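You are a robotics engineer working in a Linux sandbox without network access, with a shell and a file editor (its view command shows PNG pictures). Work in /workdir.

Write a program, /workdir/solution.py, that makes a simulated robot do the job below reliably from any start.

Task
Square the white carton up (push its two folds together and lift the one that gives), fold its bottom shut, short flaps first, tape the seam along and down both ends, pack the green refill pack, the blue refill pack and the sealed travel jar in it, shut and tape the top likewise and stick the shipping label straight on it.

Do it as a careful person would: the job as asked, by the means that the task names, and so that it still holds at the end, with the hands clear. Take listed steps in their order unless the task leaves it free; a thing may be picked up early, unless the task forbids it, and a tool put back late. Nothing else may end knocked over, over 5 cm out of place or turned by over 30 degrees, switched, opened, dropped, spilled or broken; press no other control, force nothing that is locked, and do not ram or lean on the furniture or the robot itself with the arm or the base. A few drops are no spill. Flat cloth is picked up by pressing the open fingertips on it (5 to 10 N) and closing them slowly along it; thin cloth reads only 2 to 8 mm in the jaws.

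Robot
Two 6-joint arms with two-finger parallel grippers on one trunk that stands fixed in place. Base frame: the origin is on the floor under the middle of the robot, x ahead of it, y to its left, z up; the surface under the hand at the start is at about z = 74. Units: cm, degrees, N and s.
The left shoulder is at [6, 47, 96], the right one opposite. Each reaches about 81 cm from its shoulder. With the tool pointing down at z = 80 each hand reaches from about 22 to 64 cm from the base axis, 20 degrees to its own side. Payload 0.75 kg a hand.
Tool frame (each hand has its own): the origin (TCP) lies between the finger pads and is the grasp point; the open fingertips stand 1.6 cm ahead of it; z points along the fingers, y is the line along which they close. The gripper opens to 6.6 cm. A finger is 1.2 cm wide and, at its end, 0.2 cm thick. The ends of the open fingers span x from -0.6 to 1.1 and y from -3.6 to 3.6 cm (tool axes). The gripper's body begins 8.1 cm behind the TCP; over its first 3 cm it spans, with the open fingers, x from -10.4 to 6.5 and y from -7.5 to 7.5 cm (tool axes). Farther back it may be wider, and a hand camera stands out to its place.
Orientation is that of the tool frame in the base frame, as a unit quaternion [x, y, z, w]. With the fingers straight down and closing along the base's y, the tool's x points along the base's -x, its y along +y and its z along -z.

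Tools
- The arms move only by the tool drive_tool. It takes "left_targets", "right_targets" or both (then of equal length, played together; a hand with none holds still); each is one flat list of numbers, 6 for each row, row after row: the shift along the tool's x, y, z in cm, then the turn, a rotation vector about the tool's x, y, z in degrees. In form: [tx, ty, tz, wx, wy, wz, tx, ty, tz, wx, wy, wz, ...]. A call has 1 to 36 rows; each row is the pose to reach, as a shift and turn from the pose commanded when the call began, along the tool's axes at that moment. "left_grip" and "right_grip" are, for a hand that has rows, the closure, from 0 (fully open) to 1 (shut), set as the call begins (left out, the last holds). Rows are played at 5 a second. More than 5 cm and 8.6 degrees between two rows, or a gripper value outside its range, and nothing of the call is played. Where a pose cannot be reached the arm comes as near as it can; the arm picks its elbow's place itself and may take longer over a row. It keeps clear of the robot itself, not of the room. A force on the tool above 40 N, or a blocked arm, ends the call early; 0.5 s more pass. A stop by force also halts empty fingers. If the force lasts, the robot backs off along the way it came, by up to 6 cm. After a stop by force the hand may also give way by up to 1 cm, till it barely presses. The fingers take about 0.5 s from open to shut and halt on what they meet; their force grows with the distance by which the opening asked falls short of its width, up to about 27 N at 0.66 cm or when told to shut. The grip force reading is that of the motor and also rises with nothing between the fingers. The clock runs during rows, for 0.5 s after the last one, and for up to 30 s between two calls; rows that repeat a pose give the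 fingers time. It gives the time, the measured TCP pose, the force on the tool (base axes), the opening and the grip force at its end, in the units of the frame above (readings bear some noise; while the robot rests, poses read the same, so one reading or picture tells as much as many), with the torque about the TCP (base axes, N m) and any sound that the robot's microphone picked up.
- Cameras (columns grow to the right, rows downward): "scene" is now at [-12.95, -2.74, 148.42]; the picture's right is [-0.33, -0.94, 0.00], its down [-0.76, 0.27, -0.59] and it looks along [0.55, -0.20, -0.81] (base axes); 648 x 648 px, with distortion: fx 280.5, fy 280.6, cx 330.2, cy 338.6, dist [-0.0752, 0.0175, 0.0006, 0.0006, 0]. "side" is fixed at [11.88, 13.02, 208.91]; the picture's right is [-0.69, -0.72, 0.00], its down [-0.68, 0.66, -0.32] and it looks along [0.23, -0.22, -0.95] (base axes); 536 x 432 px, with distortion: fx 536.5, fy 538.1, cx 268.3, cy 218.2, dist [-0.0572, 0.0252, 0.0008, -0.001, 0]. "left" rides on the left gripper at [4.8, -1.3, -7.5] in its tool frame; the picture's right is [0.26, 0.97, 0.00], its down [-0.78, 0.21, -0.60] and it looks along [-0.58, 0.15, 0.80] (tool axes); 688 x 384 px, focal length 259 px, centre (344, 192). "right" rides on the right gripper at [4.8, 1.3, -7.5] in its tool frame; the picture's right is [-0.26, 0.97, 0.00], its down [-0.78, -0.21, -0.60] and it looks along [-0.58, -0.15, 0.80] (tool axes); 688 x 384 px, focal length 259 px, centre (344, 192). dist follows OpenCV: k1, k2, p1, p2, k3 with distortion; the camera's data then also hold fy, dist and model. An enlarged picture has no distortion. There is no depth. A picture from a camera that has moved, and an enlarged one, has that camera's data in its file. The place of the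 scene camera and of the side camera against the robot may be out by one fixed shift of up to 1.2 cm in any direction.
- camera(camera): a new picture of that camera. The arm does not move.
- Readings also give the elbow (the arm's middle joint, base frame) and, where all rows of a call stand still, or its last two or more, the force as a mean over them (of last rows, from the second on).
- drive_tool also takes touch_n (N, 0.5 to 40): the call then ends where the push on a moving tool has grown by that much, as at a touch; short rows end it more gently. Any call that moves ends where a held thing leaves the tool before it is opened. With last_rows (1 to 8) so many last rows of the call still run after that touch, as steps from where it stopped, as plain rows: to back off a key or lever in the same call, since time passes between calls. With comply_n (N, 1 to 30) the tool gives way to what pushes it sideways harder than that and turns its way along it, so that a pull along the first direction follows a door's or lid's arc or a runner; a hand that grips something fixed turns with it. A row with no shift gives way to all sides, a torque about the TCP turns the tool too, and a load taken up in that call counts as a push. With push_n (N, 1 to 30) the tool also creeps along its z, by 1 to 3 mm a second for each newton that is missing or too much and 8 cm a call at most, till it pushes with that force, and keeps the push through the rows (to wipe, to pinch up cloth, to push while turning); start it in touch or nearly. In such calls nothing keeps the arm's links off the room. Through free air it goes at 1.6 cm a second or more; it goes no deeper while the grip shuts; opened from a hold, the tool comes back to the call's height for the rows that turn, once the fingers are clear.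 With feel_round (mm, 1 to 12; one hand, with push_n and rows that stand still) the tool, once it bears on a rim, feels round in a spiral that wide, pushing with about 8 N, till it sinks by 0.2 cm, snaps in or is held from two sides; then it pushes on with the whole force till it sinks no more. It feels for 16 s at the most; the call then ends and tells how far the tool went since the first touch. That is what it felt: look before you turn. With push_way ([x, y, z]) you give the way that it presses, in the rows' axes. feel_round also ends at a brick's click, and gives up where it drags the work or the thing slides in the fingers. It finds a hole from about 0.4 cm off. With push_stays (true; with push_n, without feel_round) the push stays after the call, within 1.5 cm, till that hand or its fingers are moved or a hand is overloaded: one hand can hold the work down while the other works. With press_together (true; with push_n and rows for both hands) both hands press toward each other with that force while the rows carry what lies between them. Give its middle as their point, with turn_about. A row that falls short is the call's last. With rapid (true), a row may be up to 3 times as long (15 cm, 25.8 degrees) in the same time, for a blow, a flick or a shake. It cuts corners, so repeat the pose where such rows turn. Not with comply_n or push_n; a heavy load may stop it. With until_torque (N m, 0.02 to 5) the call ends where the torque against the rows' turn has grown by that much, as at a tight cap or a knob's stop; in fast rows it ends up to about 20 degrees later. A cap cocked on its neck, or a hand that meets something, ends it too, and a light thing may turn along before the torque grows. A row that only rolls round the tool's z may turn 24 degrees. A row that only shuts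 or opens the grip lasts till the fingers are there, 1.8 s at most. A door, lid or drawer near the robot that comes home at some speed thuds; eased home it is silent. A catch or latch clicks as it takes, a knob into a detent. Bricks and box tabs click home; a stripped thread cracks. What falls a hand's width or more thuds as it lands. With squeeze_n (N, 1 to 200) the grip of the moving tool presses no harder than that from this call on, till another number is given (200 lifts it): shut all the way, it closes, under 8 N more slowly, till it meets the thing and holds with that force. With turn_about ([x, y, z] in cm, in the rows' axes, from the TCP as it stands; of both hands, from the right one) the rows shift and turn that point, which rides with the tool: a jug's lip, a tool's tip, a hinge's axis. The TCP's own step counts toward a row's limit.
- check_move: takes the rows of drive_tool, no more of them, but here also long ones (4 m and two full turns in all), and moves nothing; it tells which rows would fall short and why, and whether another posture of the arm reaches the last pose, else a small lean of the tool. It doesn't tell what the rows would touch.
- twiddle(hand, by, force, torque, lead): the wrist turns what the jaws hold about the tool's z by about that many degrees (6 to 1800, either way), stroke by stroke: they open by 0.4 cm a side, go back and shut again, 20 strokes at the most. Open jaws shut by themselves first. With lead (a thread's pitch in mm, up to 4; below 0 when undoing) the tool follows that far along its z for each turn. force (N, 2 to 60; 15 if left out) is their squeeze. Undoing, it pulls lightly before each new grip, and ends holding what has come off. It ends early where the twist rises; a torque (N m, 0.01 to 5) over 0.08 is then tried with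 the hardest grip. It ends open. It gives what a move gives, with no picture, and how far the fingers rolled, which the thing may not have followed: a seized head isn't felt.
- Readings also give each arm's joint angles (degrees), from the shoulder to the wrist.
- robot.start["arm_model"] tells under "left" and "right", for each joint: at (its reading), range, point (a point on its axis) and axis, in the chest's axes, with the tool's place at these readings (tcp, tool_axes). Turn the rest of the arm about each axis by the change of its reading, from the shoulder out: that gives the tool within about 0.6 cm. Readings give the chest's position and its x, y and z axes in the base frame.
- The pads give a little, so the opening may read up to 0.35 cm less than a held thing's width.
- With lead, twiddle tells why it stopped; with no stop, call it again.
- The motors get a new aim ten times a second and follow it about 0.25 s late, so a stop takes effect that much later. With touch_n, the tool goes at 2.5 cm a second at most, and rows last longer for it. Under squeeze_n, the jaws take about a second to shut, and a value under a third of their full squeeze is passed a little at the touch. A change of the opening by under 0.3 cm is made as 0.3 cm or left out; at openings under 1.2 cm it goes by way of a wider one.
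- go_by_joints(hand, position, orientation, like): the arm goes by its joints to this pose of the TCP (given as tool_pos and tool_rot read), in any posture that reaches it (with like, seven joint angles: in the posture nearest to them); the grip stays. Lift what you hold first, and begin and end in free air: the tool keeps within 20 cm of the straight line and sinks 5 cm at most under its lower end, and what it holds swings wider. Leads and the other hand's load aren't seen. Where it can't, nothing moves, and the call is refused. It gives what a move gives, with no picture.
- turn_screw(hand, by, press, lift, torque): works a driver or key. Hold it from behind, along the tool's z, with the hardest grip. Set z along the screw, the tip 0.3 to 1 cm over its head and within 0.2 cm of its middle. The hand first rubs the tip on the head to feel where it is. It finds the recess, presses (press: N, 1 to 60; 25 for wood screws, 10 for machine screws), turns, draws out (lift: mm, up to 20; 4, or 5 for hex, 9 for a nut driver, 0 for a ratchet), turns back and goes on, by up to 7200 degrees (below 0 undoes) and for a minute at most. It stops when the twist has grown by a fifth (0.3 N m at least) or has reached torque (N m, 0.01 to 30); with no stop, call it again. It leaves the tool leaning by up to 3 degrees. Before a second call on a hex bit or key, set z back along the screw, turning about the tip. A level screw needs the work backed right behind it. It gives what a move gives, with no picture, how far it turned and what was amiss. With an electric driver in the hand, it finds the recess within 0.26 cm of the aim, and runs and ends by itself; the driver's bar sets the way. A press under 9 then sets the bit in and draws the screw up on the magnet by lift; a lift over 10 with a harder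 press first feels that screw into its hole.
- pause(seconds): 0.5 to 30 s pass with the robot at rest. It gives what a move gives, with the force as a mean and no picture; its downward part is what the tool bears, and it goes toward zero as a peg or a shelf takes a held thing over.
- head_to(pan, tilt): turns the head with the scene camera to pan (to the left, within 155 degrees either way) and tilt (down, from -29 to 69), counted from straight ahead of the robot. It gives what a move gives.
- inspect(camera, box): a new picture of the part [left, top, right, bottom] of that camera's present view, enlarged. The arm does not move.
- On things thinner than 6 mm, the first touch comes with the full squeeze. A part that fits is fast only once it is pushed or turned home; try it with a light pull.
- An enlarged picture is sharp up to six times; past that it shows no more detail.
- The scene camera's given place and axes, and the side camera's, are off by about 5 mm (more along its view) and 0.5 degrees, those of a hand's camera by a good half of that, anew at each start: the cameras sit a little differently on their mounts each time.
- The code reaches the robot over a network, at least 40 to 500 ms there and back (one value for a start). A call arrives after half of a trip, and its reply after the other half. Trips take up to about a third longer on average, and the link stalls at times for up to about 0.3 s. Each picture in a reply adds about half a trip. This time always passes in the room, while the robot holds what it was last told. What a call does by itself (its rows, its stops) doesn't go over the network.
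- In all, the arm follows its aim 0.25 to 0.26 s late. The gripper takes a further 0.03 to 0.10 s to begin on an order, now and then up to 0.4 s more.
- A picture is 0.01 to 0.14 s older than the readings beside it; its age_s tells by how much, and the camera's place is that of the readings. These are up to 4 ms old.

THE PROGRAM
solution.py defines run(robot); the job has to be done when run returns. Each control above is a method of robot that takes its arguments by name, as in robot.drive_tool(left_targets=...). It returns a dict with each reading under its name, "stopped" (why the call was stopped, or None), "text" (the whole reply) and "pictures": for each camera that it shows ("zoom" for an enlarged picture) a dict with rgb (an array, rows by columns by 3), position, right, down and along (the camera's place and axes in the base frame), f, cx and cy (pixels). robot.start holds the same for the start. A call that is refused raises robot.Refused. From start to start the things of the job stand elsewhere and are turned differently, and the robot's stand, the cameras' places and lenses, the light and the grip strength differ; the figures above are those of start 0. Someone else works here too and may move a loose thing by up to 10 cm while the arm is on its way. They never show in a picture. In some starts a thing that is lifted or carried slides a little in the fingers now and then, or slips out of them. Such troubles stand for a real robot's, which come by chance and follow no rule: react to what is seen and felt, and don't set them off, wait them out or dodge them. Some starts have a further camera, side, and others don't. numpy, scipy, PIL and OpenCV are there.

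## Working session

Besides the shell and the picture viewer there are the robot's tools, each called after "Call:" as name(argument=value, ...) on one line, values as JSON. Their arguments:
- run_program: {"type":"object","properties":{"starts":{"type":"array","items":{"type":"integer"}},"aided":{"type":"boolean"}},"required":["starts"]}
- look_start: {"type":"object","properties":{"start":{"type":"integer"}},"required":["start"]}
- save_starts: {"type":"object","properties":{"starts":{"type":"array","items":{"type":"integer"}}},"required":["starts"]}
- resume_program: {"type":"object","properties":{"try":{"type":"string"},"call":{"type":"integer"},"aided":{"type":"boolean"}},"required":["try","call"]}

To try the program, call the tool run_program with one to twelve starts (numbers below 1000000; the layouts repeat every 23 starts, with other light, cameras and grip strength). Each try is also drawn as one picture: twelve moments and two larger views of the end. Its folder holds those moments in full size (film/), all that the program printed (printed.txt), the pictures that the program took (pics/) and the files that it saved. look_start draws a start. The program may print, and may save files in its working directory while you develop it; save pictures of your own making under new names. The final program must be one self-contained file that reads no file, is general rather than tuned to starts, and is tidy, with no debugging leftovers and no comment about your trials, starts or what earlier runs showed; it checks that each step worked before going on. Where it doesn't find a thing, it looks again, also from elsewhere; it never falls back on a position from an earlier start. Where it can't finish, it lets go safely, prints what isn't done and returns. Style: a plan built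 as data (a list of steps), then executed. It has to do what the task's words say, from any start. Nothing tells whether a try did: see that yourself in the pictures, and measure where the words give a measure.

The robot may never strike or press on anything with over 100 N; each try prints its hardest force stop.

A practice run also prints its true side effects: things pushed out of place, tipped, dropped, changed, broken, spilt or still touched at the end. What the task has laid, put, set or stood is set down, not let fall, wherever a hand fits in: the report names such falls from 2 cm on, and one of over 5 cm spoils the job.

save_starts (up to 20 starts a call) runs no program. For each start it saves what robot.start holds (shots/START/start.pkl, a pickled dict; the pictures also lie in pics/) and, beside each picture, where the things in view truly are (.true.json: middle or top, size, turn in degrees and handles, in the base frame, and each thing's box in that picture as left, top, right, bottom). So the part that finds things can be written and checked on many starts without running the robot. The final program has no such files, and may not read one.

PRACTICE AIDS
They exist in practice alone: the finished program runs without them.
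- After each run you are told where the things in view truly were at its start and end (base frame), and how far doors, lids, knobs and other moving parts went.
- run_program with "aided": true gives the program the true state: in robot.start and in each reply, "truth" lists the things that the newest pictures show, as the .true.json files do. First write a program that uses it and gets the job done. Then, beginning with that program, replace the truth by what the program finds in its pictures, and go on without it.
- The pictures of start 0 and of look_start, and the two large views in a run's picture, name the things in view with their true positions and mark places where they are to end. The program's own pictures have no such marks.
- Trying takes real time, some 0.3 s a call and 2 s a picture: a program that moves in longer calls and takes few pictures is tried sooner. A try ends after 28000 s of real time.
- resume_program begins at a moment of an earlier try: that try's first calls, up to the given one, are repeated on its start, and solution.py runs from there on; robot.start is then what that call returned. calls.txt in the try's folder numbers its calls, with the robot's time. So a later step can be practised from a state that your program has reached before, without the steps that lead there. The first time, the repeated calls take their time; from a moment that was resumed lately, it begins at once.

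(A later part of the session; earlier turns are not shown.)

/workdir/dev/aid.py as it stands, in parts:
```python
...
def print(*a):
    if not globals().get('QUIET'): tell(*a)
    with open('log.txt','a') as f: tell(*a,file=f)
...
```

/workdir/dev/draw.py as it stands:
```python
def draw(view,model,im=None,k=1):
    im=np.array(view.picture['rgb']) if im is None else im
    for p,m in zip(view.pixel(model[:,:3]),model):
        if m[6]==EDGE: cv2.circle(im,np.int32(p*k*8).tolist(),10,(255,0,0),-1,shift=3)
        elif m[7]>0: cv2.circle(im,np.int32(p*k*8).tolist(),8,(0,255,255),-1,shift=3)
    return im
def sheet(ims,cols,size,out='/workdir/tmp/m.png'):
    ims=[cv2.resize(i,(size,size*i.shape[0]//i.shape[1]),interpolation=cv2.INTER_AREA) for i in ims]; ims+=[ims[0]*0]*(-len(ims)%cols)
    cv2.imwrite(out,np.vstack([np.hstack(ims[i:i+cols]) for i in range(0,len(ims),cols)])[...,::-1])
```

```bash
cd /workdir; sed -n 1,350p src/f_job.py
```

```text
# ---------------------------------------------------------------- the job

class Job(Sight):
    """The steps of the job. `flat` is the frame of the lying carton, in the middle of the wall that it
    lies on; `top` is that of the standing one, in the middle of its upper end. In both, x runs along the
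    long walls to the robot's right, y away from the robot and z up."""

    def __init__(self, robot):
        super().__init__(robot)
        self.left, self.right = self.driver.arms

    # ---- choosing places

    def clearance(self, poses, balls, skip=()):
        """The gap between a thing made of balls, at each pose, and the other things."""
        balls = placed(np.asarray(poses), balls)
        return np.min([box_gap(box, balls).min(-1) for box in [PLATFORM, *self.driver.boxes(skip)]], 0)

    def footing(self, poses, points):
        """How far inside the table's front edge these points of a thing stay."""
        return carry(np.asarray(poses), points)[..., 0].min(-1) - self.edge

    def station(self, places, merit, moves, wish, now=None):
        """The place at which the arms have room for all moves, [(arm, ways)], as near as can be to a wish.

        merit(places) is the room that the carton itself has. If the place `now` is nearly as good, it is kept.
        """
        def rated(places, floor):
            rating = merit(places)
            for arm, ways in moves:
                keep = rating > min(rating.max() - 6, floor)
                places, rating = places[keep], rating[keep]
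                rating = np.minimum(rating, self.driver.merit(arm, places[:, None, None] @ np.asarray(ways), ['carton']).max(1))
            return places, np.minimum(rating, 2.5)

        places, rating = rated(places, -1)
        away = norm(spot(places) - spot(wish)) + 0.2 * norm(turn_of(inverse(wish) @ places))
        best = np.argmax(rating - 0.04 * away)
        self.margin = rating[best]
        if now is not None and (rated(now[None], -1)[1][0] > min(rating[best] - 0.8, 1.2)
                                or strides(now, places[best], 1.6, 5) < 1):
            return now
        return places[best]

    def grid(self, z, ys, yaws):
        return np.array([level(x, y, z, yaw) for x, y, yaw in product(self.edge + np.arange(4, 21, 1.5), ys, yaws)])

    def clear_away(self, arm, up=6):
        """Lift a hand off what it touches, and park it."""
        self.driver.nudge(arm, up * Z)
        self.driver.park(arm)

    def press(self, arm, force, toward=0 * Z):
        """Press down, and go on doing so while the other hand works; `toward` is in the carton's axes."""
        self.driver.nudge(arm, self.top[:3, :3] @ toward, step=0.3, rest=8, push_stays=True, **arm.pushing(-Z, force))

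    # ---- getting to know the place

    def survey(self):
        driver, calibration = self.driver, self.calibration
        driver.blocks = {'unseen': [(shift(45, -15, 78), vec(40, 70, 6.5)), (shift(78, -20, 87), vec(20, 40, 14))]}
        for arm in driver.arms:
            driver.park(arm, OPEN)
        backdrop = self.eye.look(vec(50, -12, TABLE), 55)
        for arm in driver.arms:
            lags = []
            for pose in calibration.poses(arm, backdrop, 8):
                driver.travel(arm, pose)
                calibration.sight(arm)
                lags.append(arm.joints(arm.read) - arm.joints(arm.sent))
            arm.sag[1:3] = np.mean(lags, 0)[1:3]
            driver.park(arm)
        calibration.solve()
        if len(calibration.sightings) < 16 or np.median(norm(calibration.misses(calibration.errors))) > 0.2:
            raise Trouble('the fingertips were not seen well enough')
        self.see_all()
        for arm in driver.arms:
            ways = [[tool((x, y, TABLE + z), -Z, Y) for z in (5, -1)]
                    for x in self.edge + np.arange(6, 25, 2) for y in np.arange(-30 + 35 * (arm is self.left), 40, 3)]
            above, below = driver.choose(arm, ways, gap=0)
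            driver.travel(arm, above, 0)
            driver.line(arm, shift(-3 * Z) @ above)
            if not driver.line(arm, shift(-1.5 * Z) @ below, step=0.3, touch_n=8):
                if abs(carry(arm.pose, TIP)[2] - TABLE) < 1:
                    calibration.touches.append((arm, arm.read))
            self.clear_away(arm)
        calibration.solve()
        self.see_all()

    # ---- the goods

    def take(self, arm, name, grasp):
        """Pick one of the goods up; tells whether it is in the hand."""
        driver = self.driver
        driver.travel(arm, shift(8 * Z) @ self.goods[name] @ grasp, OPEN)
        if not self.see_item_from(arm, name):
            return False
        pose = self.goods[name] @ grasp
        driver.line(arm, [shift(5 * Z) @ pose, shift(2.2 * Z) @ pose], step=1.5)
        driver.settle(arm, shift(2.2 * Z) @ pose)
        driver.nudge(arm, -2.4 * Z, step=1)
        held = abs(driver.grip(arm, 0) - 2 * GOODS[name][1] + 0.15) < 0.5
        if held:
            del driver.blocks[name]
            self.hold = inverse(arm.pose) @ self.goods[name]
            arm.load = placed(self.hold, box_balls(GOODS[name]))
        driver.line(arm, shift(4 * Z) @ arm.aim, None if held else OPEN, step=1)
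        return held

    def move_item(self, arm, name, spots):
        """Set one of the goods down on the first of these spots that suits the arm."""
        driver, start = self.driver, self.goods[name]
        grasps = holds(name)
        merit = driver.merit(arm, np.stack(np.broadcast_arrays(start @ grasps, spots[:, None] @ grasps), 2), [name])
        merit = np.minimum(merit, self.clearance(spots, box_balls(GOODS[name]), [name])[:, None] - 0.6)
        for k, g in zip(*np.unravel_index(np.argsort(-np.minimum(merit, 2.4).round(), None, 'stable'), merit.shape)):
            if merit[k, g] < 0:
                return False
            if arm.passes(shift(6 * Z) @ start @ grasps[g], shift(6 * Z) @ spots[k] @ grasps[g]):
                break
        if self.take(arm, name, grasps[g]):
            goal = spots[k] @ inverse(self.hold)
            driver.travel(arm, shift(3 * Z) @ goal, upright=True, step=3)
            driver.line(arm, shift(-0.7 * Z) @ goal, step=0.6)
            driver.grip(arm, OPEN)
            arm.load = arm.load[:0]
            self.set_item(name, spots[k])
            driver.nudge(arm, 9 * Z)
            if self.see_item_from(arm, name):
                return True
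        driver.park(arm)
        self.see_item(name)
        return True

    def spots(self, name, xs, ys, yaws):
        return np.array([level(x, y, TABLE + GOODS[name][2], yaw) for y, x, yaw in product(ys, xs, yaws)])

    def aside(self, name, pose):
        """Whether one of the goods leaves room for the carton and the left hand; the tall jar has to stand far back."""
        x, y, _ = carry(pose, corners(GOODS[name])).min(0)
        return y > (10 if x > self.edge + 27 else 22) and (name != 'jar' or x > self.edge + 20)

    def stow(self, name):
        """Stand one of the goods at the left."""
        spots = self.spots(name, np.arange(60, self.edge + 5, -1.5), np.arange(min(self.side_edge - 6, 38), 12, -2), (0, 180))
        spots = spots[[self.aside(name, place) for place in spots]]
        handy = self.driver.merit(self.left, (spots[:, None] @ packing_holds(name))[:, :, None], [name]).max(1) > 1
        return self.move_item(self.left, name, np.concatenate([spots[handy], spots[~handy]]))

    def clear_goods(self):
        """Get the goods out of the way of the carton and the left hand."""
        for _ in range(9):
            waiting = [name for name, pose in self.goods.items() if not self.aside(name, pose)]
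            waiting.sort(key=lambda name: -self.goods[name][1, 3])
            if not waiting:
                return self.driver.park(self.left)
            if not any(self.stow(name) for name in waiting):
                self.driver.park(self.left)
                xs = np.arange(45, self.edge + 7.5, -2.5)
                self.move_item(self.right, waiting[0], self.spots(waiting[0], xs, (8, 5, 2, -1), range(0, 360, 45)))
                self.driver.park(self.right)
        raise Trouble('the goods could not be moved out of the way')

    # ---- squaring the carton up

    def squaring_place(self):
        def merit(places):
            return np.minimum(self.clearance(places, tube_balls((2, 45, 90, 115, 135)), ['carton']),
                              self.footing(places, [(-END, -2, 0), (28, -2, 0)]))

        return self.station(self.grid(TABLE, np.arange(-30, -3), [heading(self.flat)]), merit, [
            (self.left, STOP), (self.right, [[at_fold(27.5, 0.8), at_fold(13, 15)]]),
            (self.right, either([astride_fold(a) for a in (30, 90, 135)])), (self.right, either([DRAG])),
            (self.right, LIPS[:, None] @ [shift(0, 0, z) for z in (-6, 0)])], self.flat, self.flat)

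    def drag_flat(self):
        """Draw the flat carton to where both hands reach its folds."""
        driver, arm = self.driver, self.right
        for _ in range(5):
            self.see_lying()
            start, goal = self.flat, self.squaring_place()
            if goal is start:
                return
            vias = between(start, goal, 0.5), shift((spot(goal) - spot(start)) * X) @ start
            ways = [[between(a, b, s) for a, b in ((start, via), (via, goal)) for s in np.linspace(0, 1, 5)] for via in vias]
            way = np.array(max(ways, key=lambda way: min(2, self.clearance(way[2:], tube_balls([2]), ['carton']).min())))
            way = driver.choose(arm, either(way @ DRAG), ['carton'])
            driver.travel(arm, shift(5 * Z) @ way[0], OPEN)
            if not self.see_lying():
                driver.line(arm, way[0], step=0.8)
                driver.line(arm, way, step=1, push_n=7)
                driver.settle(arm, way[-1], 0.5, X + Y, push_n=7)
                driver.nudge(arm, 8 * Z)
                self.flat = goal
        raise Trouble('the flat carton could not be drawn into reach')

    def feel_table(self, arm, pose):
        """Touch the table at this pose; tells by how much the hand stands higher than it should there."""
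        self.driver.line(arm, shift(1.2 * Z) @ pose, step=1.5)
        self.driver.line(arm, shift(-1.4 * Z) @ pose, step=0.3, touch_n=7)
        return np.clip(arm.pose[2, 3] - pose[2, 3], -0.5, 0.5)

    def open_folds(self, height):
        """Push the two folds together and lift the right one, which the fingertips meet at this height."""
        driver, left, right = self.driver, self.left, self.right
        stop, back = driver.choose(left, self.flat @ STOP, ['carton'], 0)
        driver.travel(left, back, 0)
        driver.travel(right, self.flat @ at_fold(28, 4), 0)
        if self.see_lying((6, 6, 15)):
            return
        stop = shift(0, 0, self.feel_table(left, stop)) @ stop
        driver.nudge(left, 2.6 * self.flat[:3, 0], step=0.6)
        flat = self.flat @ shift(0, 0, self.feel_table(right, self.flat @ at_fold(27.5, 0.6)))
        driver.settle(right, flat @ at_fold(27.2, height), 0.1, Z)
        flat = shift(spot(right.lag) * Z) @ flat
        way = flat @ [at_fold(x, z) for x, z in ((27, height), (23.5, height), (22.5, 4.5), (22, 6), (21, 10))]
        driver.line(right, way[1:], step=0.5)
        if norm(carry(right.pose, TIP) - carry(left.pose, TIP)) < 36.6:
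            arc = flat @ [at_fold(9.3 + 15 * cos(a), 15 * sin(a)) for a in (40, 55, 70, 82)]
            driver.line(right, arc, step=0.8, touch_n=22)
            driver.line(right, [*arc[-2::-1], flat @ at_fold(26, 8), flat @ at_fold(30, 9)], step=1.5)
            self.shear = 25
        else:
            driver.line(right, [way[2], flat @ at_fold(25, 2), flat @ at_fold(28.5, 2)], step=0.8)
        self.see_lying((4, 4, 10), 24)

    def bend_over(self):
        """Push the walls on as far as they go, pressing down on them to keep the carton from sliding."""
        driver, left, right = self.driver, self.left, self.right
        flat, first = self.flat, self.shear
        keys = flat @ [astride_fold(a) for a in (first, 90, 135)]
        roll = inverse(keys[0]) @ driver.choose(right, either(keys), ['carton'])[0]

        def arc(angles, above):
            return flat @ shift(-1.2, 0, above) @ [astride_fold(a) for a in angles] @ roll

        driver.travel(right, flat @ shift(2.5, 0, 4.5) @ astride_fold(first) @ roll, OPEN)
        driver.line(right, flat @ shift(1.5, 0, 0.3) @ astride_fold(first) @ roll, step=1)
        driver.line(right, arc(np.linspace(first, max(first, 100), 7), 0.3), step=0.8)
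        driver.line(right, right.aim, rest=6, push_stays=True, **right.pushing(-Z, 10))
        self.note_('handover')
        if carry(left.pose, TIP)[2] < TABLE + 3:
            driver.line(left, shift(3 * Z - 5 * flat[:3, 0]) @ left.aim)
            driver.park(left)
        way = arc(np.linspace(max(first, 100), 135, 5), 0)
        driver.line(right, shift(spot(right.aim) - spot(way[0])) @ way[1:], step=0.6, rest=8, **right.pushing(-Z, 10))
        driver.line(right, [*arc((125, 110, 95), 1.5), *arc([85], 7)], step=1)
        self.shear = 85
        self.see_lying((6, 6, 25), 50)

    def square_up(self):
        """Open the flat carton, and bend its walls so far past the square that they spring back to it."""
        for height in (0.8, 0.95, 0.65, 0.8, 1.05, 0.7, 0.8, 0.9):
            if self.shear < 15:
                self.open_folds(height)
            if self.shear >= 15:
                self.bend_over()
            if self.shear > 76:
                return
        raise Trouble('the carton does not stay square')

    def stand_up(self):
        """Take the upper bottom flap and stand the carton on its top flaps."""
        driver, arm = self.driver, self.right
        middle = self.flat @ shift(SIDE * cos(self.shear), 0, SIDE + CARD / 2)
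        lips = (inverse(middle) @ self.flat @ shift(2 * SIDE * cos(self.shear), 0, 0) @ LIPS)[:, None]
        upright = shift(-WALL * Z) @ spin(X, -90)
        lips = lips[np.argsort(-np.minimum(driver.merit(arm, middle @ lips, ['carton']), 1), kind='stable')[:6]]
        goal = self.closing_place(ON_FLAPS, [(arm, [shift(z * Z) @ upright for z in (0, 7)] @ lips)])
        end = goal @ upright
        keys = [middle, shift(12 * Z) @ middle, shift(10 * Z) @ between(middle, end, 0.5), shift(6 * Z) @ end]
        before, *way = driver.choose(arm, np.hstack([middle @ lips @ shift(0, 0, -6), keys @ lips]), ['carton'])
        driver.travel(arm, before, 5.5)
        driver.line(arm, way[0], step=1.5)
        driver.grip(arm, 0)
        del driver.blocks['carton']
        driver.line(arm, way[1:], step=1.5, turn=5, rest=3)
        self.top, self.flaps, self.shear = goal, np.zeros(4), 85
        driver.nudge(arm, -6.3 * Z, step=0.7)
        driver.grip(arm, 4.5)
        driver.line(arm, arm.aim @ shift(0, 0, -7))
        self.see_standing()

    # ---- folding an end shut

    def standing_room(self, places):
        footing = self.footing(places, corners((END, SIDE, 0)))
        return np.minimum(self.clearance(places, box_balls((END, SIDE, 13.6), (0, 0, -6)), ['carton']) - 1,
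                          1 + np.maximum(footing, 0.35 * footing))

    def standing_place(self, z, moves, y, now=None):
        places = self.grid(z, np.arange(-22, 7, 1.5), range(-120, -59, 5))
        return self.station(places, self.standing_room, moves, level(self.edge + 11, y, z, -90), now)

    def closing_place(self, z, moves=(), now=None):
        taping = [[gun_at(*key) @ gun_hold(PITCH) for key in TAPING]]
        return self.standing_place(z, [
            (self.left, SEAM[:, [0, -1]]), (self.right, taping),
            (self.left, NEAR_FLAP[:, [0, -1]]),
            (self.left, short_flap(-1)[:, [0, -1]]), (self.right, short_flap(1)[:, [0, -1]]),
            (self.right, far_flap(self.spread)[:, [0, -1]]), (self.left, LEFT_STOP[:, [0, -1]]), *moves], -13, now)

    def fold_short_flaps(self):
        """Fold each against the other hand and pinch it to its wall; so held, the carton is set right."""
        driver, left, right = self.driver, self.left, self.right
        goal = self.closing_place(self.top[2, 3])
        for _ in range(5):
            ways = {}
            for arm, flare in zip(driver.arms, FLAP * np.maximum(-sin(self.flaps), 0)):
                own = short_flap(-arm.side, flare)
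                ways[arm] = driver.choose(arm, np.hstack([self.top @ own, goal @ own[:, [-1, -2, 0]]]), ['carton'])
                driver.travel(arm, ways[arm][0], OPEN)
            if self.see_standing(give=(12, 12, 0, 0)):
                continue
            driver.line(left, [ways[left][1], self.top @ shift(1.2, 0, -4.5) @ inverse(self.top) @ ways[left][1]], step=1.2)
            for arm in right, left:
                driver.line(arm, ways[arm][1:7], step=0.9)
                driver.line(arm, ways[arm][7], 0.3, step=0.9, rest=5)
            driver.lines({arm: shift(0.8 * Z) @ way[7:9] for arm, way in ways.items()}, step=1, turn=3)
            driver.lines({arm: arm.lag @ way[8] for arm, way in ways.items()}, step=1, rest=3)
            driver.lines({arm: [way[9], shift(13 * Z) @ way[9]] for arm, way in ways.items()},
                         dict.fromkeys(ways, OPEN), step=1.5)
            self.flaps[:2], self.shear, self.top = 100, 90, goal
            self.see_standing((8, 8, 25), (90, 90, 15, 0))
            if self.flaps[:2].min() > 89:
                return
        raise Trouble('the short flaps do not stay shut')

    def fold_long_flaps(self):
        """Fold each against the other hand; then the left one lies across the seam and holds both."""
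        driver, left, right = self.driver, self.left, self.right
        far = driver.choose(right, self.top @ far_flap(self.spread), ['carton'])
        driver.travel(left, self.top @ NEAR_FLAP[0, 0], 0)
        driver.travel(right, far[0], OPEN)
        stop = self.top @ NEAR_STOP[[0] * (len(far) - 6) + [0, 1, 2, 3, 4]]
        driver.lines({left: stop, right: far[1:]}, step=0.9)
        self.press(right, 12, -0.6 * Y)
        driver.line(left, self.top @ NEAR_FLAP[0, 0])
        self.flaps[3] = 88
        self.see_standing((4, 4, 15), (0, 0, 20, 60))
        for _ in range(3):
            near = self.top @ NEAR_FLAP[0]
            driver.line(left, near[:2])
            driver.line(left, near[2:], step=0.4)
            driver.line(left, [near[3], self.top @ SEAM[0, 0]], step=1.5)
            self.flaps[2] = 35
            self.see_standing((4, 4, 15), (0, 0, 40, 0))
            if self.flaps[2] > 25:
                break
            driver.line(left, [shift(6 * Z) @ near[2], shift(5 * Z) @ near[0]])
```

```bash
cd /workdir; sed -n 350,700p src/f_job.py
```

```text
            driver.line(left, [shift(6 * Z) @ near[2], shift(5 * Z) @ near[0]])
        seam = self.top @ SEAM[0]
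        driver.line(left, seam[0])
        driver.settle(left, seam[0], 0.3)
        driver.line(left, left.lag @ seam[1:], step=0.8)
        self.press(left, 16)
        driver.nudge(right, 10 * Z + 3 * self.top[:3, 0])
        self.flaps[2] = 88
        self.set_standing(self.top)
        driver.park(right)
        self.see_standing((3, 3, 10), (0, 0, 0, 0))
        _, across, height = carry(inverse(self.top) @ left.pose, TIP)
        if across < 0.7 or abs(height - 0.5) > 1:
            raise Trouble('the long flaps are not shut')

    # ---- taping

    def grip_gun(self):
        driver, arm = self.driver, self.right
        for _ in range(5):
            self.see_gun()
            grips = np.array([gun_hold(tilt - 90) for tilt in (10, 25, 0, 35)])
            grip = inverse(self.gun) @ driver.choose(arm, np.array([shift(z * Z) @ self.gun @ grips for z in (0, 9)]).swapaxes(0, 1), ['gun'])[0]
            driver.travel(arm, shift(9 * Z) @ self.gun @ grip, 5)
            if self.see_gun_from(arm):
                driver.line(arm, [shift(z * Z) @ self.gun @ grip for z in (6, 3.5)], step=1.5)
                driver.settle(arm, shift(3.5 * Z) @ self.gun @ grip)
                driver.nudge(arm, -2.6 * Z, step=1)
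                if abs(driver.grip(arm, 0) - 2.2) < 0.5:
                    return
                driver.line(arm, shift(7 * Z) @ arm.aim, 5)
            driver.park(arm)
        raise Trouble('the tape gun could not be gripped')

    def airing_place(self):
        """Where the gun can hang, nose down, while the hand swings about its handle."""
        places = np.array([level(x, y, z, yaw) @ spin(Y, 90) @ shift(-GUN_GRIP)
                           for x, y, z, yaw in product(range(30, 55, 4), range(-62, -25, 4), (106, 110, 115), (0, -20, 20))])
        merit = self.driver.merit(self.right, places[:, None] @ [gun_hold(pitch) for pitch in (-5, 20, 40, 60)], ['gun'])
        merit = np.minimum(merit, self.clearance(places, GUN_BALLS, ['gun']) - 5)
        return places[np.argmax(np.minimum(merit, 3) - 0.02 * norm(spot(places) - spot(self.gun)))]

    def take_gun(self):
        """Lift the gun till it hangs, and swing the hand on round to the side of its steel plate."""
        driver, arm = self.driver, self.right
        self.grip_gun()
        del driver.blocks['gun']
        place = self.airing_place()
        start, end = arm.aim, place @ gun_hold(20)
        driver.line(arm, [shift(9 * Z) @ start, shift(0, 0, 103 - between(start, end, 0.5)[2, 3]) @ between(start, end, 0.5), end], step=1.5, turn=4)
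        driver.line(arm, [place @ gun_hold(pitch) for pitch in (35, PITCH + 28)], turn=4, rest=3)
        driver.line(arm, place @ gun_hold(PITCH), turn=4, rest=3)
        self.set_hold(inverse(shift(-1, 0, 0.5) @ gun_hold(PITCH)))

    def gun_way(self, *keys):
        """The hand's poses for these places and leans of the gun."""
        return self.top @ [gun_at(*key) for key in keys] @ inverse(self.hold)

    def gun_miss(self, key):
        """How far the roller is from where it should be, in the carton's axes."""
        return vec(key[0], 0, key[1]) - spot(inverse(self.top) @ self.right.pose @ self.hold)

    def lead_gun(self, keys, free, **options):
        """Lead the roller through these keys, making up for the arm's lag along the `free` axes."""
        for key in keys:
            self.driver.line(self.right, shift(self.top[:3, :3] @ self.trim) @ self.gun_way(key), **{'step': 0.7, 'turn': 3, **options})
            self.trim += np.clip(self.gun_miss(key), -1.2, 1.2) * free

    def see_roller(self):
        """Where the roller is, in the carton's axes; the next keys are counted from there."""
        self.see_held_gun(0.4)
        aimed, roller = spot(inverse(self.top) @ [self.right.aim, self.right.pose] @ self.hold)
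        self.trim = aimed - roller
        return roller

    def reach_wall(self):
        driver, right = self.driver, self.right
        driver.travel(right, self.gun_way((19, 4, 35))[0], upright=True, step=3, turn=5)
        driver.line(right, right.aim, rest=2)
        self.see_held_gun(1.5)
        driver.line(right, self.gun_way((14, 15, 38), (-9, 15.5, 40), (-15.5, 9, 35), (-16, 2, 26), (-15, -3, 17)),
                    step=2.5, turn=4, rest=3)
        self.see_roller()
        self.lead_gun([(-14.5, -6.5, 14), (-14, -6.5, 14), (-13.5, -6.5, 14)], X + Y + Z, step=1.5, rest=2)

    def tape_left_wall(self):
        """Lean the roller on the wall, as hard as the gun bears in the jaws, and roll up it onto the top."""
        self.lead_gun([(-11, -6.5, 12), (-9, -6.5, 9), (-8, -6.5, 7), (-7, -6.5, 5)], Y)
        self.lead_gun([(-7, z, lean) for z, lean in ((-5.5, 6), (-4, 9), (-2.5, 13), (-1, 17), (0, 18))], Y + Z, step=0.5)
        self.unloaded, trim = self.hold, self.trim
        for z in (0.8, 1.3, 1.7, 2.1, 2.5):
            self.hold, self.trim = self.unloaded, trim
            self.lead_gun([(-7, z, 18)], Y, step=0.25, rest=3)
            if self.see_roller()[0] > -9.6:
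                return self.press(self.right, 11, 0.7 * X)
        raise Trouble('the roller does not get onto the carton')

    def tape_top(self):
        driver, left, right = self.driver, self.left, self.right
        driver.line(left, [shift(7 * Z) @ left.aim, self.top @ shift(0, -6, 1) @ NEAR_FLAP[0, 0]], step=1.5)
        for end in 2, 10.2:
            start = self.see_roller()[0]
            for x in np.linspace(start, end, 2 + int(abs(end - start) / 2))[1:]:
                self.trim[2] = spot(right.aim @ self.hold)[2] - self.top[2, 3] - 1.3
                self.lead_gun([(x, 1.3, np.interp(x, (-8, 2, 3), (20, 26, 32)))], X + Y, rest=2, **right.pushing(-Z, 11))
                if abs(self.gun_miss((x, 1.3))[2]) > 2.5:
                    raise Trouble('the roller has left the carton')
        self.say(x)

    def tape_right_wall(self):
        """Roll down the wall against the left hand, and tip the blade onto the tape."""
        driver, left, right = self.driver, self.left, self.right
        self.see_taped((3, 3, 10))
        stop = driver.choose(left, self.top @ LEFT_STOP, ['carton'])
        driver.travel(left, stop[0], OPEN)
        driver.settle(left, stop[0], 0.3)
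        driver.line(left, left.lag @ stop[1:], step=0.8)
        self.press(left, 12, 0.5 * X)
        self.set_hold(self.unloaded)
        self.trim *= Y
        self.lead_gun([(12.7, 1.7, 45)], Y)
        self.see_roller()
        self.lead_gun([(14, 0.5, 60), (14, -0.8, 68)], X + Y + Z)
        self.see_roller()
        self.lead_gun([(13.3, -0.8, 68), (11.8, -0.8, 68)], Y + Z)
        driver.line(right, right.aim, rest=8, **right.pushing(-self.top[:3, 0], 8))
        self.see_roller()
        for z, lean in (-1, 64), (-2.5, 62), (-4, 60), (-5.5, 58), (-5.5, 52), (-5.5, 47), (-5.5, 42), (-5.5, 37):
            self.trim[0] = spot(inverse(self.top) @ right.aim @ self.hold)[0] - 13
            driver.heard = ''
            self.lead_gun([(13, z, lean)], Y + Z, step=0.5, rest=2, **right.pushing(-self.top[:3, 0], 8))
            if 'snap' in driver.heard and lean < 55:
                break
        self.say((z, lean))
        self.trim *= Y + Z
        self.lead_gun([(16, -5.5, 45), (20, -2, 35)], Y)
        driver.line(left, [shift(-1.5 * self.top[:3, 0] + 3 * Z) @ left.aim, stop[0]])
        driver.park(left)

    def put_gun_back(self):
        """Set its nose on the table and lay it down, while it turns in the jaws."""
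        driver, arm = self.driver, self.right
        self.see_held_gun(0.4)
        hand, home = inverse(self.hold), self.gun
        pitch = atan(hand[2, 2], hand[0, 2])
        way = driver.choose(arm, [[home @ spin(Y, rise, (1.4, 0, -GUN_HEIGHT)) @ shift(spot(hand) - GUN_GRIP) @ gun_hold(p)
                                   for rise, p in zip(np.linspace(66, 0, 7), np.linspace(pitch, tilt - 90, 7))]
                                  for tilt in (20, 10, 30)], ['gun'])
        driver.travel(arm, shift(5 * Z) @ way[0], upright=True, step=3, turn=5)
        arm.load = arm.load[:0]
        driver.line(arm, [*way[:-1], shift(0.4 * Z) @ way[-1]], step=1, turn=4, rest=3)
        driver.grip(arm, 5.5)
        driver.nudge(arm, 9 * Z)
        self.set_gun(home)
        driver.park(arm)
        self.see_gun()
        if strides(home, self.gun, 4, 20) > 1:
            raise Trouble('the tape gun is not back in its place')

    # ---- packing

    def turn_over(self):
        """Take the carton by its end walls between both hands, and roll it onto its bottom where it can be packed."""
        driver = self.driver
        goal = self.standing_place(ON_BOTTOM, [
            (self.left, [[packed(name, end, z) @ packing_holds(name)[0] for name, end, z in (
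                ('blue pack', -1, 0), ('blue pack', -1, 12), ('jar', 0, 22), ('blue pack', 1, 0))]]),
            (self.left, NEAR_PINCH), (self.right, FLARE[:, [0, -1]]),
            *[(arm, shift(0, 0, ON_FLAPS - ON_BOTTOM) @ end_press(-arm.side, 1)[:, -2:]) for arm in driver.arms]], -3)
        for _ in range(4):
            self.see_taped()
            tops = [between(self.top, shift(0, 0, ON_FLAPS - ON_BOTTOM) @ goal, share) for share in (0, 0, 0, 0.3, 0.7, 1, 1, 1)]
            options = [{arm: tops @ end_press(-arm.side, way) for arm in driver.arms} for way in (1, -1)]
            option = max(options, key=lambda option: min(driver.merit(arm, ways, ['carton'], 4).max() for arm, ways in option.items()))
            ways = {arm: driver.choose(arm, ways, ['carton'], 4) for arm, ways in option.items()}
            for arm, way in ways.items():
                driver.travel(arm, way[0], 4)
                driver.settle(arm, way[0], 0.3)
            if not self.see_taped():
                break
        driver.lines({arm: way[1] for arm, way in ways.items()}, step=0.8, rest=3)
        driver.lines({arm: way[2:-1] for arm, way in ways.items()}, step=1, turn=5, rest=3)
        driver.lines({arm: way[-1] for arm, way in ways.items()}, step=0.8)
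        self.flaps = np.zeros(4)
        self.set_standing(goal)
        for arm in driver.arms:
            self.clear_away(arm)
        self.see_standing(give=(20, 20, 30, 30))

    def spread_flap(self):
        """Bend the far flap outward, to make room for the hand's camera."""
        driver, left, right = self.driver, self.left, self.right
        for _ in range(5):
            pinch, flare = self.top @ NEAR_PINCH[0], self.top @ FLARE[0]
            driver.travel(left, pinch[0], 5)
            driver.travel(right, flare[0], 0)
            if self.see_standing(give=(0, 0, 0, 0)):
                continue
            driver.line(left, pinch[1], step=1.5)
            driver.grip(left, 0)
            driver.line(right, flare[1:], step=0.8, rest=3)
            driver.line(right, [flare[3], shift(5 * Z) @ flare[2]])
            driver.line(left, [pinch[1], pinch[0]], 5, step=1.2)
            self.flaps[3] = -30
            self.set_standing(self.top)
            for arm in right, left:
                driver.park(arm)
            self.see_standing(give=(0, 0, 20, 35))
            if self.spread:
                return
        raise Trouble('the far flap does not stay spread')

    def pack(self, name, end):
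        """Set one of the goods down in the carton, at its left (-1) or right (1) end or in its middle (0)."""
        driver, arm = self.driver, self.left
        grasps = packing_holds(name)
        for _ in range(5):
            ways = [[shift(z * Z) @ self.goods[name] @ grasp for z in (0, 8)] + [self.top @ packed(name, end, 12) @ grasps[0]]
                    for grasp in grasps]
            if driver.merit(arm, ways, [name, 'carton']).max() < 0.3 and self.stow(name):
                continue
            grasp = inverse(self.goods[name]) @ driver.choose(arm, ways, [name, 'carton'])[0]
            if self.take(arm, name, grasp):
                break
            driver.park(arm)
            self.see_item(name)
        else:
            raise Trouble(f'the {name} could not be picked up')
        place = packed(name, end) @ grasps[0] @ inverse(grasp) @ inverse(self.hold)
        for _ in range(4):
            driver.travel(arm, self.top @ shift(4 * min(end, 0), 0, 22) @ place, upright=True, step=3)
            if not self.see_standing(give=(0, 0, 0, 0)):
                break
        for z in 17, 6, 2:
            driver.line(arm, arm.lag @ shift(z * Z) @ self.top @ place, step=1.2)
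            driver.settle(arm, shift(z * Z) @ self.top @ place, 0.25, X + Y)
        driver.nudge(arm, -3 * Z, step=0.5)
        driver.grip(arm, OPEN)
        arm.load = arm.load[:0]
        driver.line(arm, [shift(z * Z) @ self.top @ place for z in (4, 14)], step=1.5)
        driver.line(arm, self.top @ [shift(4 * min(end, 0), 0, 19) @ place, PEEK])
        self.found = self.see_packed(name, level(7 * end, 1.5, GOODS[name][2] - 11.6, heading(place @ self.hold)))
        self.peek(name)

    # ---- the label

    def labelling_place(self):
        """Chooses how the hand is swung on the label; gives the place at which the carton lets it work so."""
        driver, best = self.driver, None
        places = self.grid(ON_BOTTOM, np.arange(-25, -3, 1.5), range(-110, -44, 5))
        for swing in range(0, 61, 10):
            approach = self.label @ label_approach(swing)
            hand = self.left.balls(approach, 3).reshape(-1, 4)
            reach = driver.merit(self.left, approach[None], ['label', 'feeder', 'carton'], 3)[0]

            def merit(places):
                gaps = [box_gap((place @ shift(0, 0, -WALL), vec(END, SIDE, WALL) + 0.5), hand).min() for place in places]
                return np.minimum(np.minimum(self.standing_room(places), gaps), reach)

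            place = self.station(places, merit, [
                (self.left, [LABEL_SPOT @ label_laying(swing)[[0, -2]]]), (self.left, on_top(-1)), (self.right, on_top(1))],
                self.top, self.top)
            rating = min(self.margin, 1.5) + (place is self.top) - swing / 100
            if best is None or rating > best[0]:
                best = rating, swing, place
            if rating > 1.7:
                break
        self.swing = best[1]
        self.margin = best[0]
        return best[2]

    def slide_carton(self, goal):
        """Press on both ends of the shut carton and slide it to a new place."""
        driver = self.driver
        ways = {arm: driver.choose(arm, np.hstack([self.top @ on_top(-arm.side), goal @ on_top(-arm.side)]), ['carton'], 3)
                for arm in driver.arms}
        for arm, way in ways.items():
            driver.travel(arm, way[0], 3)
            driver.settle(arm, way[0], 0.3)
        if not self.see_taped():
            driver.lines({arm: shift(-1.0 * Z) @ arm.lag @ way[[1, 3]] for arm, way in ways.items()}, step=0.8, turn=3, rest=3)
            driver.lines({arm: shift(6 * Z) @ arm.aim for arm in ways})
            self.set_standing(goal)
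        driver.park(self.right)

    def take_label(self):
        """Pinch the end that juts out of the feeder, and peel the label off."""
        driver, arm = self.driver, self.left
        for _ in range(6):
            self.see_label()
            self.see_taped()
            goal = self.labelling_place()
            if goal is not self.top:
                self.slide_carton(goal)
                driver.park(arm)
                continue
            approach = self.label @ label_approach(self.swing)
            driver.travel(arm, approach[0], 3)
            driver.settle(arm, approach[0], 0.15)
            driver.line(arm, arm.lag @ approach[1], step=0.8)
            driver.settle(arm, approach[1], 0.15)
            driver.grip(arm, 0)
            driver.line(arm, self.label @ [label_pinch(self.swing, x, z) for x, z in ((0.3, 2), (0.8, 4), (1.5, 7), (1.5, 14))], step=0.7)
            arm.load = placed(inverse(label_pinch(self.swing, pitch=-12)), box_balls(LABEL))
            del driver.blocks['label']
            driver.travel(arm, self.top @ LABEL_SPOT @ label_pinch(self.swing, 2, 11), step=2)
            arm.load = arm.load[:0]
            if self.locate(self.features(spot(self.label), 12), LABEL_MODEL, self.label, (3, 3, 15))[1] < 0.6:
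                return
        raise Trouble('the label could not be taken')

    def stick_label(self):
        """Lay it down, let go of it while the right hand holds it, and wipe it while the left hand holds the carton."""
        driver, left, right = self.driver, self.left, self.right
        way = label_laying(self.swing)
        for _ in range(4):
            if not self.see_taped():
                break
            driver.line(left, self.top @ LABEL_SPOT @ label_pinch(self.swing, 2, 11))
        place = self.top @ LABEL_SPOT
        driver.settle(left, place @ way[0], 0.15)
        hanging, mend = place @ shift(2, 0, 8.5), np.eye(4)
        for _ in range(3):
            seen = self.see_held_label(hanging)
            if self.quality < 0.3 or strides(seen, hanging, 0.4, 1) < 1:
                break
            mend = hanging @ inverse(seen) @ mend
            driver.line(left, left.lag @ mend @ place @ way[0], turn=3, rest=3)
        for pose in mend @ place @ way[1:-1]:
            driver.line(left, left.lag @ pose, step=0.5)
        wipe = inverse(place @ wiping(3, 0)) @ driver.choose(right, either(place @ [wiping(x, 0) for x in (3, -5)]), ['carton'])[0]
        driver.travel(right, place @ wiping(3, 5) @ wipe, 4)
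        driver.settle(right, place @ wiping(3, 2) @ wipe)
        driver.line(right, right.lag @ place @ wiping(3, 0) @ wipe, step=0.6)
        self.press(right, 8)
        driver.grip(left, 1.2)
        driver.line(left, left.lag @ mend @ place @ way[-1], step=0.6)
        self.press(left, 15)
        for gap in 2, 5.6:
            driver.line(right, [shift(2.5 * Z) @ right.aim, right.lag @ place @ wiping(-5, 2.5) @ wipe], gap)
            driver.line(right, right.lag @ place @ wiping(-5, 0) @ wipe, step=0.6)
            driver.line(right, right.aim, rest=4, **right.pushing(-Z, 6))
            driver.nudge(right, 10.3 * place[:3, 0], step=0.8, **right.pushing(-Z, 6))
        self.clear_away(right)
        self.clear_away(left)
        self.see_taped()
        place = self.top @ LABEL_SPOT
        stuck = self.find('label on the carton', STUCK_LABEL_MODEL, place, [(3, 3, 20)], 0.4)
        self.say_label(stuck)
        if strides(place, stuck, 2.5, 5) > 1:
            raise Trouble('the label is not straight')
```

```bash
cd /workdir; for s in 1039 1042; do echo == $s; cat runs/131_start$s/printed.txt | tail -5; tail -8 runs/131_start$s/calls.txt; cat runs/131_start$s/log.txt 2>/dev/null | tail; done; ls runs | tail -14; cat dev/dry.py | head -100; cat dry.sh res.sh; cat tmp/t.py
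```

```text
== 1039
38 91.9 s inspect
39 99.4 s drive_tool
40 99.5 s inspect
41 105.2 s drive_tool
42 108.7 s inspect
43 109.0 s inspect
44 110.9 s inspect
45 111.8 s inspect
== 1042
65 143.7 s go_by_joints
66 145.8 s inspect
67 146.2 s inspect
68 147.6 s inspect
69 148.4 s inspect
70 149.7 s inspect
71 150.6 s inspect
72 151.3 s inspect
   v1 lying (42.8 -16.9 74.0 y-96) sh 2 q 0.67 
edge 22.0 49.6 gun (58.2 -59.1 76.9 y6) label (47.4 9.1 81.5 y7) ['(27.0 5.9 76.0 y-102)', '(37.4 5.1 76.0 y-70)', '(33.6 33.0 79.1 y0)']
130_start1014
130_start1022
131_start1035
131_start1036
131_start1038
131_start1039
131_start1040
131_start1041
131_start1042
131_start1044
131_start1046
131_start1048
131_start1055
131_start1056
import glob,pickle,sys,time,traceback
src=''.join(open(f).read() for f in sorted(glob.glob('/workdir/src/[a-f]*.py'))); exec(compile(src,'/workdir/tmp/all.py','exec')); open('/workdir/tmp/all.py','w').write(src)
exec(open('/workdir/dev/draw.py').read())
np.set_printoptions(precision=1,suppress=True,linewidth=170)
def P(T): return '(%.1f %.1f %.1f y%.0f)'%(*spot(T),heading(T))
class Stub:
    def __init__(s,poses):
        s.p=dict(poses); s.w={'left':6.6,'right':6.6}; s.t=0; s.hold={'left':0,'right':0}; s.start=s.reply(); s.n=0
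    def reply(s):
        r=dict(stopped=None,text='',time=s.t)
        for h,p in s.p.items():
            r[h+'_tool_pos']=spot(p); r[h+'_tool_rot']=Rotation.from_matrix(p[:3,:3]).as_quat(); r[h+'_width']=s.w[h]; r[h+'_contact_force']=[0,0,0]; r[h+'_joint angles']=[0]*7
        return r
    def drive_tool(s,**k):
        s.n+=1
        for h in s.p:
            if h+'_targets' in k:
                rows=np.reshape(k[h+'_targets'],(-1,6)); T=[np.eye(4)]+[screw(r[:3],r[3:]) for r in rows]
                assert len(rows)<=36
                assert max(strides(a,b,5,8.6) for a,b in zip(T,T[1:]))<=1,'row too long'
                s.p[h]=s.p[h]@T[-1]; n=len(rows)
            if h+'_grip' in k: s.w[h]=max(6.6*(1-k[h+'_grip']),s.hold[h])
        s.t+=n*.2+.7; return s.reply()
    def go_by_joints(s,**k): return s.reply()
    def pause(s,**k): return s.reply()
def load(run,mark,cls):
    st=pickle.load(open(glob.glob('/workdir/runs/%s*/mark_%s.pkl'%(run,mark))[0],'rb')); j=cls.__new__(cls); j.__dict__.update(st['job'])
    d=j.driver=Driver.__new__(Driver); d.__dict__.update(st['driver']); d.left,d.right=d.arms=j.left,j.right=Arm('left'),Arm('right'); j.left.__dict__.update(st['left']); j.right.__dict__.update(st['right'])
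    d.blocks={n:b if isinstance(b,list) else [b] for n,b in d.blocks.items()}
    if 'gun' in d.blocks: j.set_gun(j.gun)
    d.robot=Stub({a.name:a.sent for a in d.arms}); d.note(d.robot.start)
    e=j.eye=Eye.__new__(Eye); e.__dict__.update(st['eye']); e.whole=View(dict(st['pic'],rgb=np.zeros((648,648,3),np.uint8)),e.fix)
    return j
class Dry(Job):
    def see_item(j,*a): return False
    def see_item_from(j,*a): return True
    def see_gun(j,*a): return False
    def see_gun_from(j,*a): return True
    def shot(j,*a): pass
    def say(j,*a): pass
    def peek(j,*a): pass
    def see_packed(j,name,place): return place
    def see_held_gun(j,*a): pass
    def grip_gun(j):
        j.driver.robot.hold['right']=2.2; Job.grip_gun(j)
    def see_lying(j,spread=None,give=0):
        j.set_lying(j.flat,j.shear); return False
    def see_standing(j,*a,**k): j.set_standing(j.top); return False
    def see_taped(j,*a,**k): j.flaps=np.full(4,90.); j.set_standing(j.top); return False
    def see_label(j): return False
    def see_held_label(j,l): j.quality=1; return l
    def features(j,*a,**k): return None
    def locate(j,f,m,p,s): return p,0
    def find(j,n,m,p,*a): return p
    def say_label(j,*a): pass
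    def note_(j,*a): pass
    def open_folds(j,h):
        Job.open_folds(j,h); j.shear=max(j.shear,25); j.set_lying(j.flat,j.shear)
    def see_roller(j):
        r=Job.see_roller(j); return r
    def take(j,arm,name,grasp):
        j.driver.robot.hold[arm.name]=2*GOODS[name][1]-.15
        try: return Job.take(j,arm,name,grasp)
        finally: j.driver.robot.hold[arm.name]=0
    def stand_up(j):
        j.driver.robot.hold['right']=.3; Job.stand_up(j); j.driver.robot.hold['right']=0
sys.path.insert(0,'/workdir/dev'); import lay
def fresh(s,cls):
    T=lay.truth(s); st=pickle.load(open('/workdir/shots/%d/start.pkl'%s,'rb')); j=cls.__new__(cls)
    d=j.driver=Driver(Stub({'left':frame((22,52,108),-Z,Y),'right':frame((22,-70,108),-Z,Y)})); j.left,j.right=d.arms; j.goods={}; j.shear=2; j.flaps=np.zeros(4)
    for a in d.arms: a.adrift=False
    e=j.eye=Eye.__new__(Eye); e.fix=np.zeros(6); e.whole=View(st['pictures']['scene'],e.fix); e.look=lambda *a:e.whole; Sight.see_table(j); j.side_edge=[43,42,46,43,47,43,40,50,50,40,50,49,49,33,56,39,50,44,54,40,39,38,51][s]
    for n,t in zip(('green pack','blue pack'),[t for n,t in T.items() if n.startswith('refill')]): j.set_item(n,level(*t['centre'],t['yaw']))
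    j.set_item('jar',level(*T['sealed travel jar']['centre'],0)); t=T['shipping label']; j.set_label(level(*t['centre'],wrap(t['yaw']+90,180)))
    if 'white carton' not in T: t=T['white carton back wall'] if 'white carton back wall' in T else None; y=T['white carton inside']['yaw']; T['white carton']=dict(centre=vec(*T['white carton inside']['top'])+5.5*vec(cos(y+90),sin(y+90),0),yaw=y)
    t=T['white carton']; j.set_lying(level(*t['centre'][:2],74,t['yaw']),2)
    if 'blue tape gun' in T: t=T['blue tape gun']; j.gun=level(*t['handles'][0][:2],74+GUN_HEIGHT,t['yaw'])@shift(23.15,-3.8,0)
    else: j.gun=level(64,-64,76.9,0)
    j.set_gun(j.gun)
    far=carry(j.flat,[(-END,14,0),(26,14,0)]); d.blocks['leaflet']=[(shift(max(min(far[:,0].max()+1,62),j.edge+38)+15,far[:,1].mean(),87),vec(15,26,14))]
    return j
def dryrun(starts,steps,cls=Dry):
    for s in starts:
        j=fresh(s,cls); out='%2d e%.0f'%(s,j.edge); t0=time.time()
        for name,*a in steps:
            j.margin=None
            try: getattr(j,name)(*a)
            except Trouble as e:
                tb=traceback.extract_tb(e.__traceback__); out+=' !!%s%s: %s %s'%(name,a,e,[f.lineno for f in tb[1:]]); pickle.dump({k:v for k,v in j.__dict__.items() if k not in('eye',)},open('/workdir/tmp/fail%d.pkl'%s,'wb')); break
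            if j.margin is not None: out+=' %s m%.1f'%(name[:5],j.margin)
        print(out,'t%.0f cpu%.0f'%(j.driver.robot.t,time.time()-t0),flush=True)
_route=Driver.route
def route_(d,arm,goal,gap,upright,*a):
    d.last=(arm,goal,gap,upright); return _route(d,arm,goal,gap,upright,*a)
Driver.route=route_
def fail(s):
    j=Dry.__new__(Dry); j.__dict__.update(pickle.load(open('/workdir/tmp/fail%d.pkl'%s,'rb'))); return j
#!/bin/bash
export OMP_NUM_THREADS=1 OPENBLAS_NUM_THREADS=1; python3 ${1:-tmp/t.py} 0 > tmp/o0 2>&1 & python3 ${1:-tmp/t.py} 1 > tmp/o1 2>&1; wait
if grep -q Traceback tmp/o0 tmp/o1; then grep -A30 Traceback tmp/o0 tmp/o1 -h | grep -v '\^\^' | tail -12 | cut -c1-200; fi; cat tmp/o0 tmp/o1 | grep '^ \?[0-9]' | sort -n | cut -c1-${2:-200}
#!/bin/bash
# res.sh run mark [offset]: embed a saved state
python3 - "$1" "$2" "${3:-0}" <<'P'
import sys,base64,pickle,glob
f=glob.glob('/workdir/runs/%s*/mark_%s.pkl'%(sys.argv[1],sys.argv[2]))[0]; d=pickle.load(open(f,'rb')); d['n']+=int(sys.argv[3])
open('/workdir/solution.py','a').write('\nRESUME=%r\n'%base64.b64encode(pickle.dumps(d)).decode()); print(f.split('/')[-2],'call',d['n'])
P
exec(open('/workdir/tmp/t2.py').read())
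CLOSE=[('fold_short_flaps',),('fold_long_flaps',),('take_gun',),('reach_wall',),('tape_left_wall',),('tape_top',),('tape_right_wall',),('put_gun_back',)]
STEPS=[('clear_goods',),('drag_flat',),('square_up',),('stand_up',),*CLOSE,('turn_over',),('spread_flap',),('pack','green pack',-1),('pack','blue pack',1),('pack','jar',0),*CLOSE,('take_label',),('stick_label',)]
import os
dryrun([s for s in eval(os.environ.get('S','range(23)')) ][int(sys.argv[1])::2],STEPS)
```

```bash
cd /workdir; free -m; cat /sys/fs/cgroup/memory.max /sys/fs/cgroup/memory.peak /sys/fs/cgroup/memory.events 2>/dev/null; dmesg 2>/dev/null | tail -5; df -h /workdir | tail -1; du -sh runs; ls -la runs/131_start1039 runs/131_start1039/pics | head -40; python3 -c "
from PIL import Image; import glob
for f in sorted(glob.glob('runs/131_start1039/pics/*.png'))[-4:]: print(f, Image.open(f).size)"
```

```text
               total        used        free      shared  buff/cache   available
Mem:            3984         354        3639          13         217        3629
Swap:              0           0           0
/dev/vda        252G  4.8G   77G   6% /
3.2G	runs
runs/131_start1039:
total 1068
drwxr-xr-x   4 agent agent   4096 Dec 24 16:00 .
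drwxr-xr-x 151 agent agent   4096 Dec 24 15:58 ..
-rw-r--r--   1 agent agent    870 Jan  1  1970 calls.txt
drwxr-xr-x   2 agent agent   4096 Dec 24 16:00 film
-rw-r--r--   1 agent agent 959298 Jan  1  1970 film.png
drwxr-xr-x   2 agent agent   4096 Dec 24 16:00 pics
-rw-r--r--   1 agent agent      0 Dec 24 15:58 printed.txt
-rw-r--r--   1 agent agent 110569 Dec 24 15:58 solution.py

runs/131_start1039/pics:
total 16080
drwxr-xr-x 2 agent agent   4096 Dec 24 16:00 .
drwxr-xr-x 4 agent agent   4096 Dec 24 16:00 ..
-rw-r--r-- 1 agent agent    195 Jan  1  1970 000_left.json
-rw-r--r-- 1 agent agent 332523 Jan  1  1970 000_left.png
-rw-r--r-- 1 agent agent    197 Jan  1  1970 000_right.json
-rw-r--r-- 1 agent agent 306310 Jan  1  1970 000_right.png
-rw-r--r-- 1 agent agent    271 Jan  1  1970 000_scene.json
-rw-r--r-- 1 agent agent 668236 Jan  1  1970 000_scene.png
-rw-r--r-- 1 agent agent    271 Jan  1  1970 000_side.json
-rw-r--r-- 1 agent agent 350225 Jan  1  1970 000_side.png
-rw-r--r-- 1 agent agent    275 Jan  1  1970 002_scene.json
-rw-r--r-- 1 agent agent 678031 Jan  1  1970 002_scene.png
-rw-r--r-- 1 agent agent    197 Jan  1  1970 008_zoom.json
-rw-r--r-- 1 agent agent 679407 Jan  1  1970 008_zoom.png
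-rw-r--r-- 1 agent agent    198 Jan  1  1970 011_zoom.json
-rw-r--r-- 1 agent agent 667138 Jan  1  1970 011_zoom.png
-rw-r--r-- 1 agent agent    198 Jan  1  1970 014_zoom.json
-rw-r--r-- 1 agent agent 657498 Jan  1  1970 014_zoom.png
-rw-r--r-- 1 agent agent    198 Jan  1  1970 017_zoom.json
-rw-r--r-- 1 agent agent 677686 Jan  1  1970 017_zoom.png
-rw-r--r-- 1 agent agent    199 Jan  1  1970 020_zoom.json
-rw-r--r-- 1 agent agent 655004 Jan  1  1970 020_zoom.png
-rw-r--r-- 1 agent agent    198 Jan  1  1970 022_zoom.json
-rw-r--r-- 1 agent agent 663463 Jan  1  1970 022_zoom.png
-rw-r--r-- 1 agent agent    199 Jan  1  1970 025_zoom.json
-rw-r--r-- 1 agent agent 654368 Jan  1  1970 025_zoom.png
-rw-r--r-- 1 agent agent    199 Jan  1  1970 027_zoom.json
runs/131_start1039/pics/057_zoom.png (648, 648)
runs/131_start1039/pics/058_zoom.png (648, 648)
runs/131_start1039/pics/059_zoom.png (648, 648)
runs/131_start1039/pics/061_zoom.png (648, 648)
```

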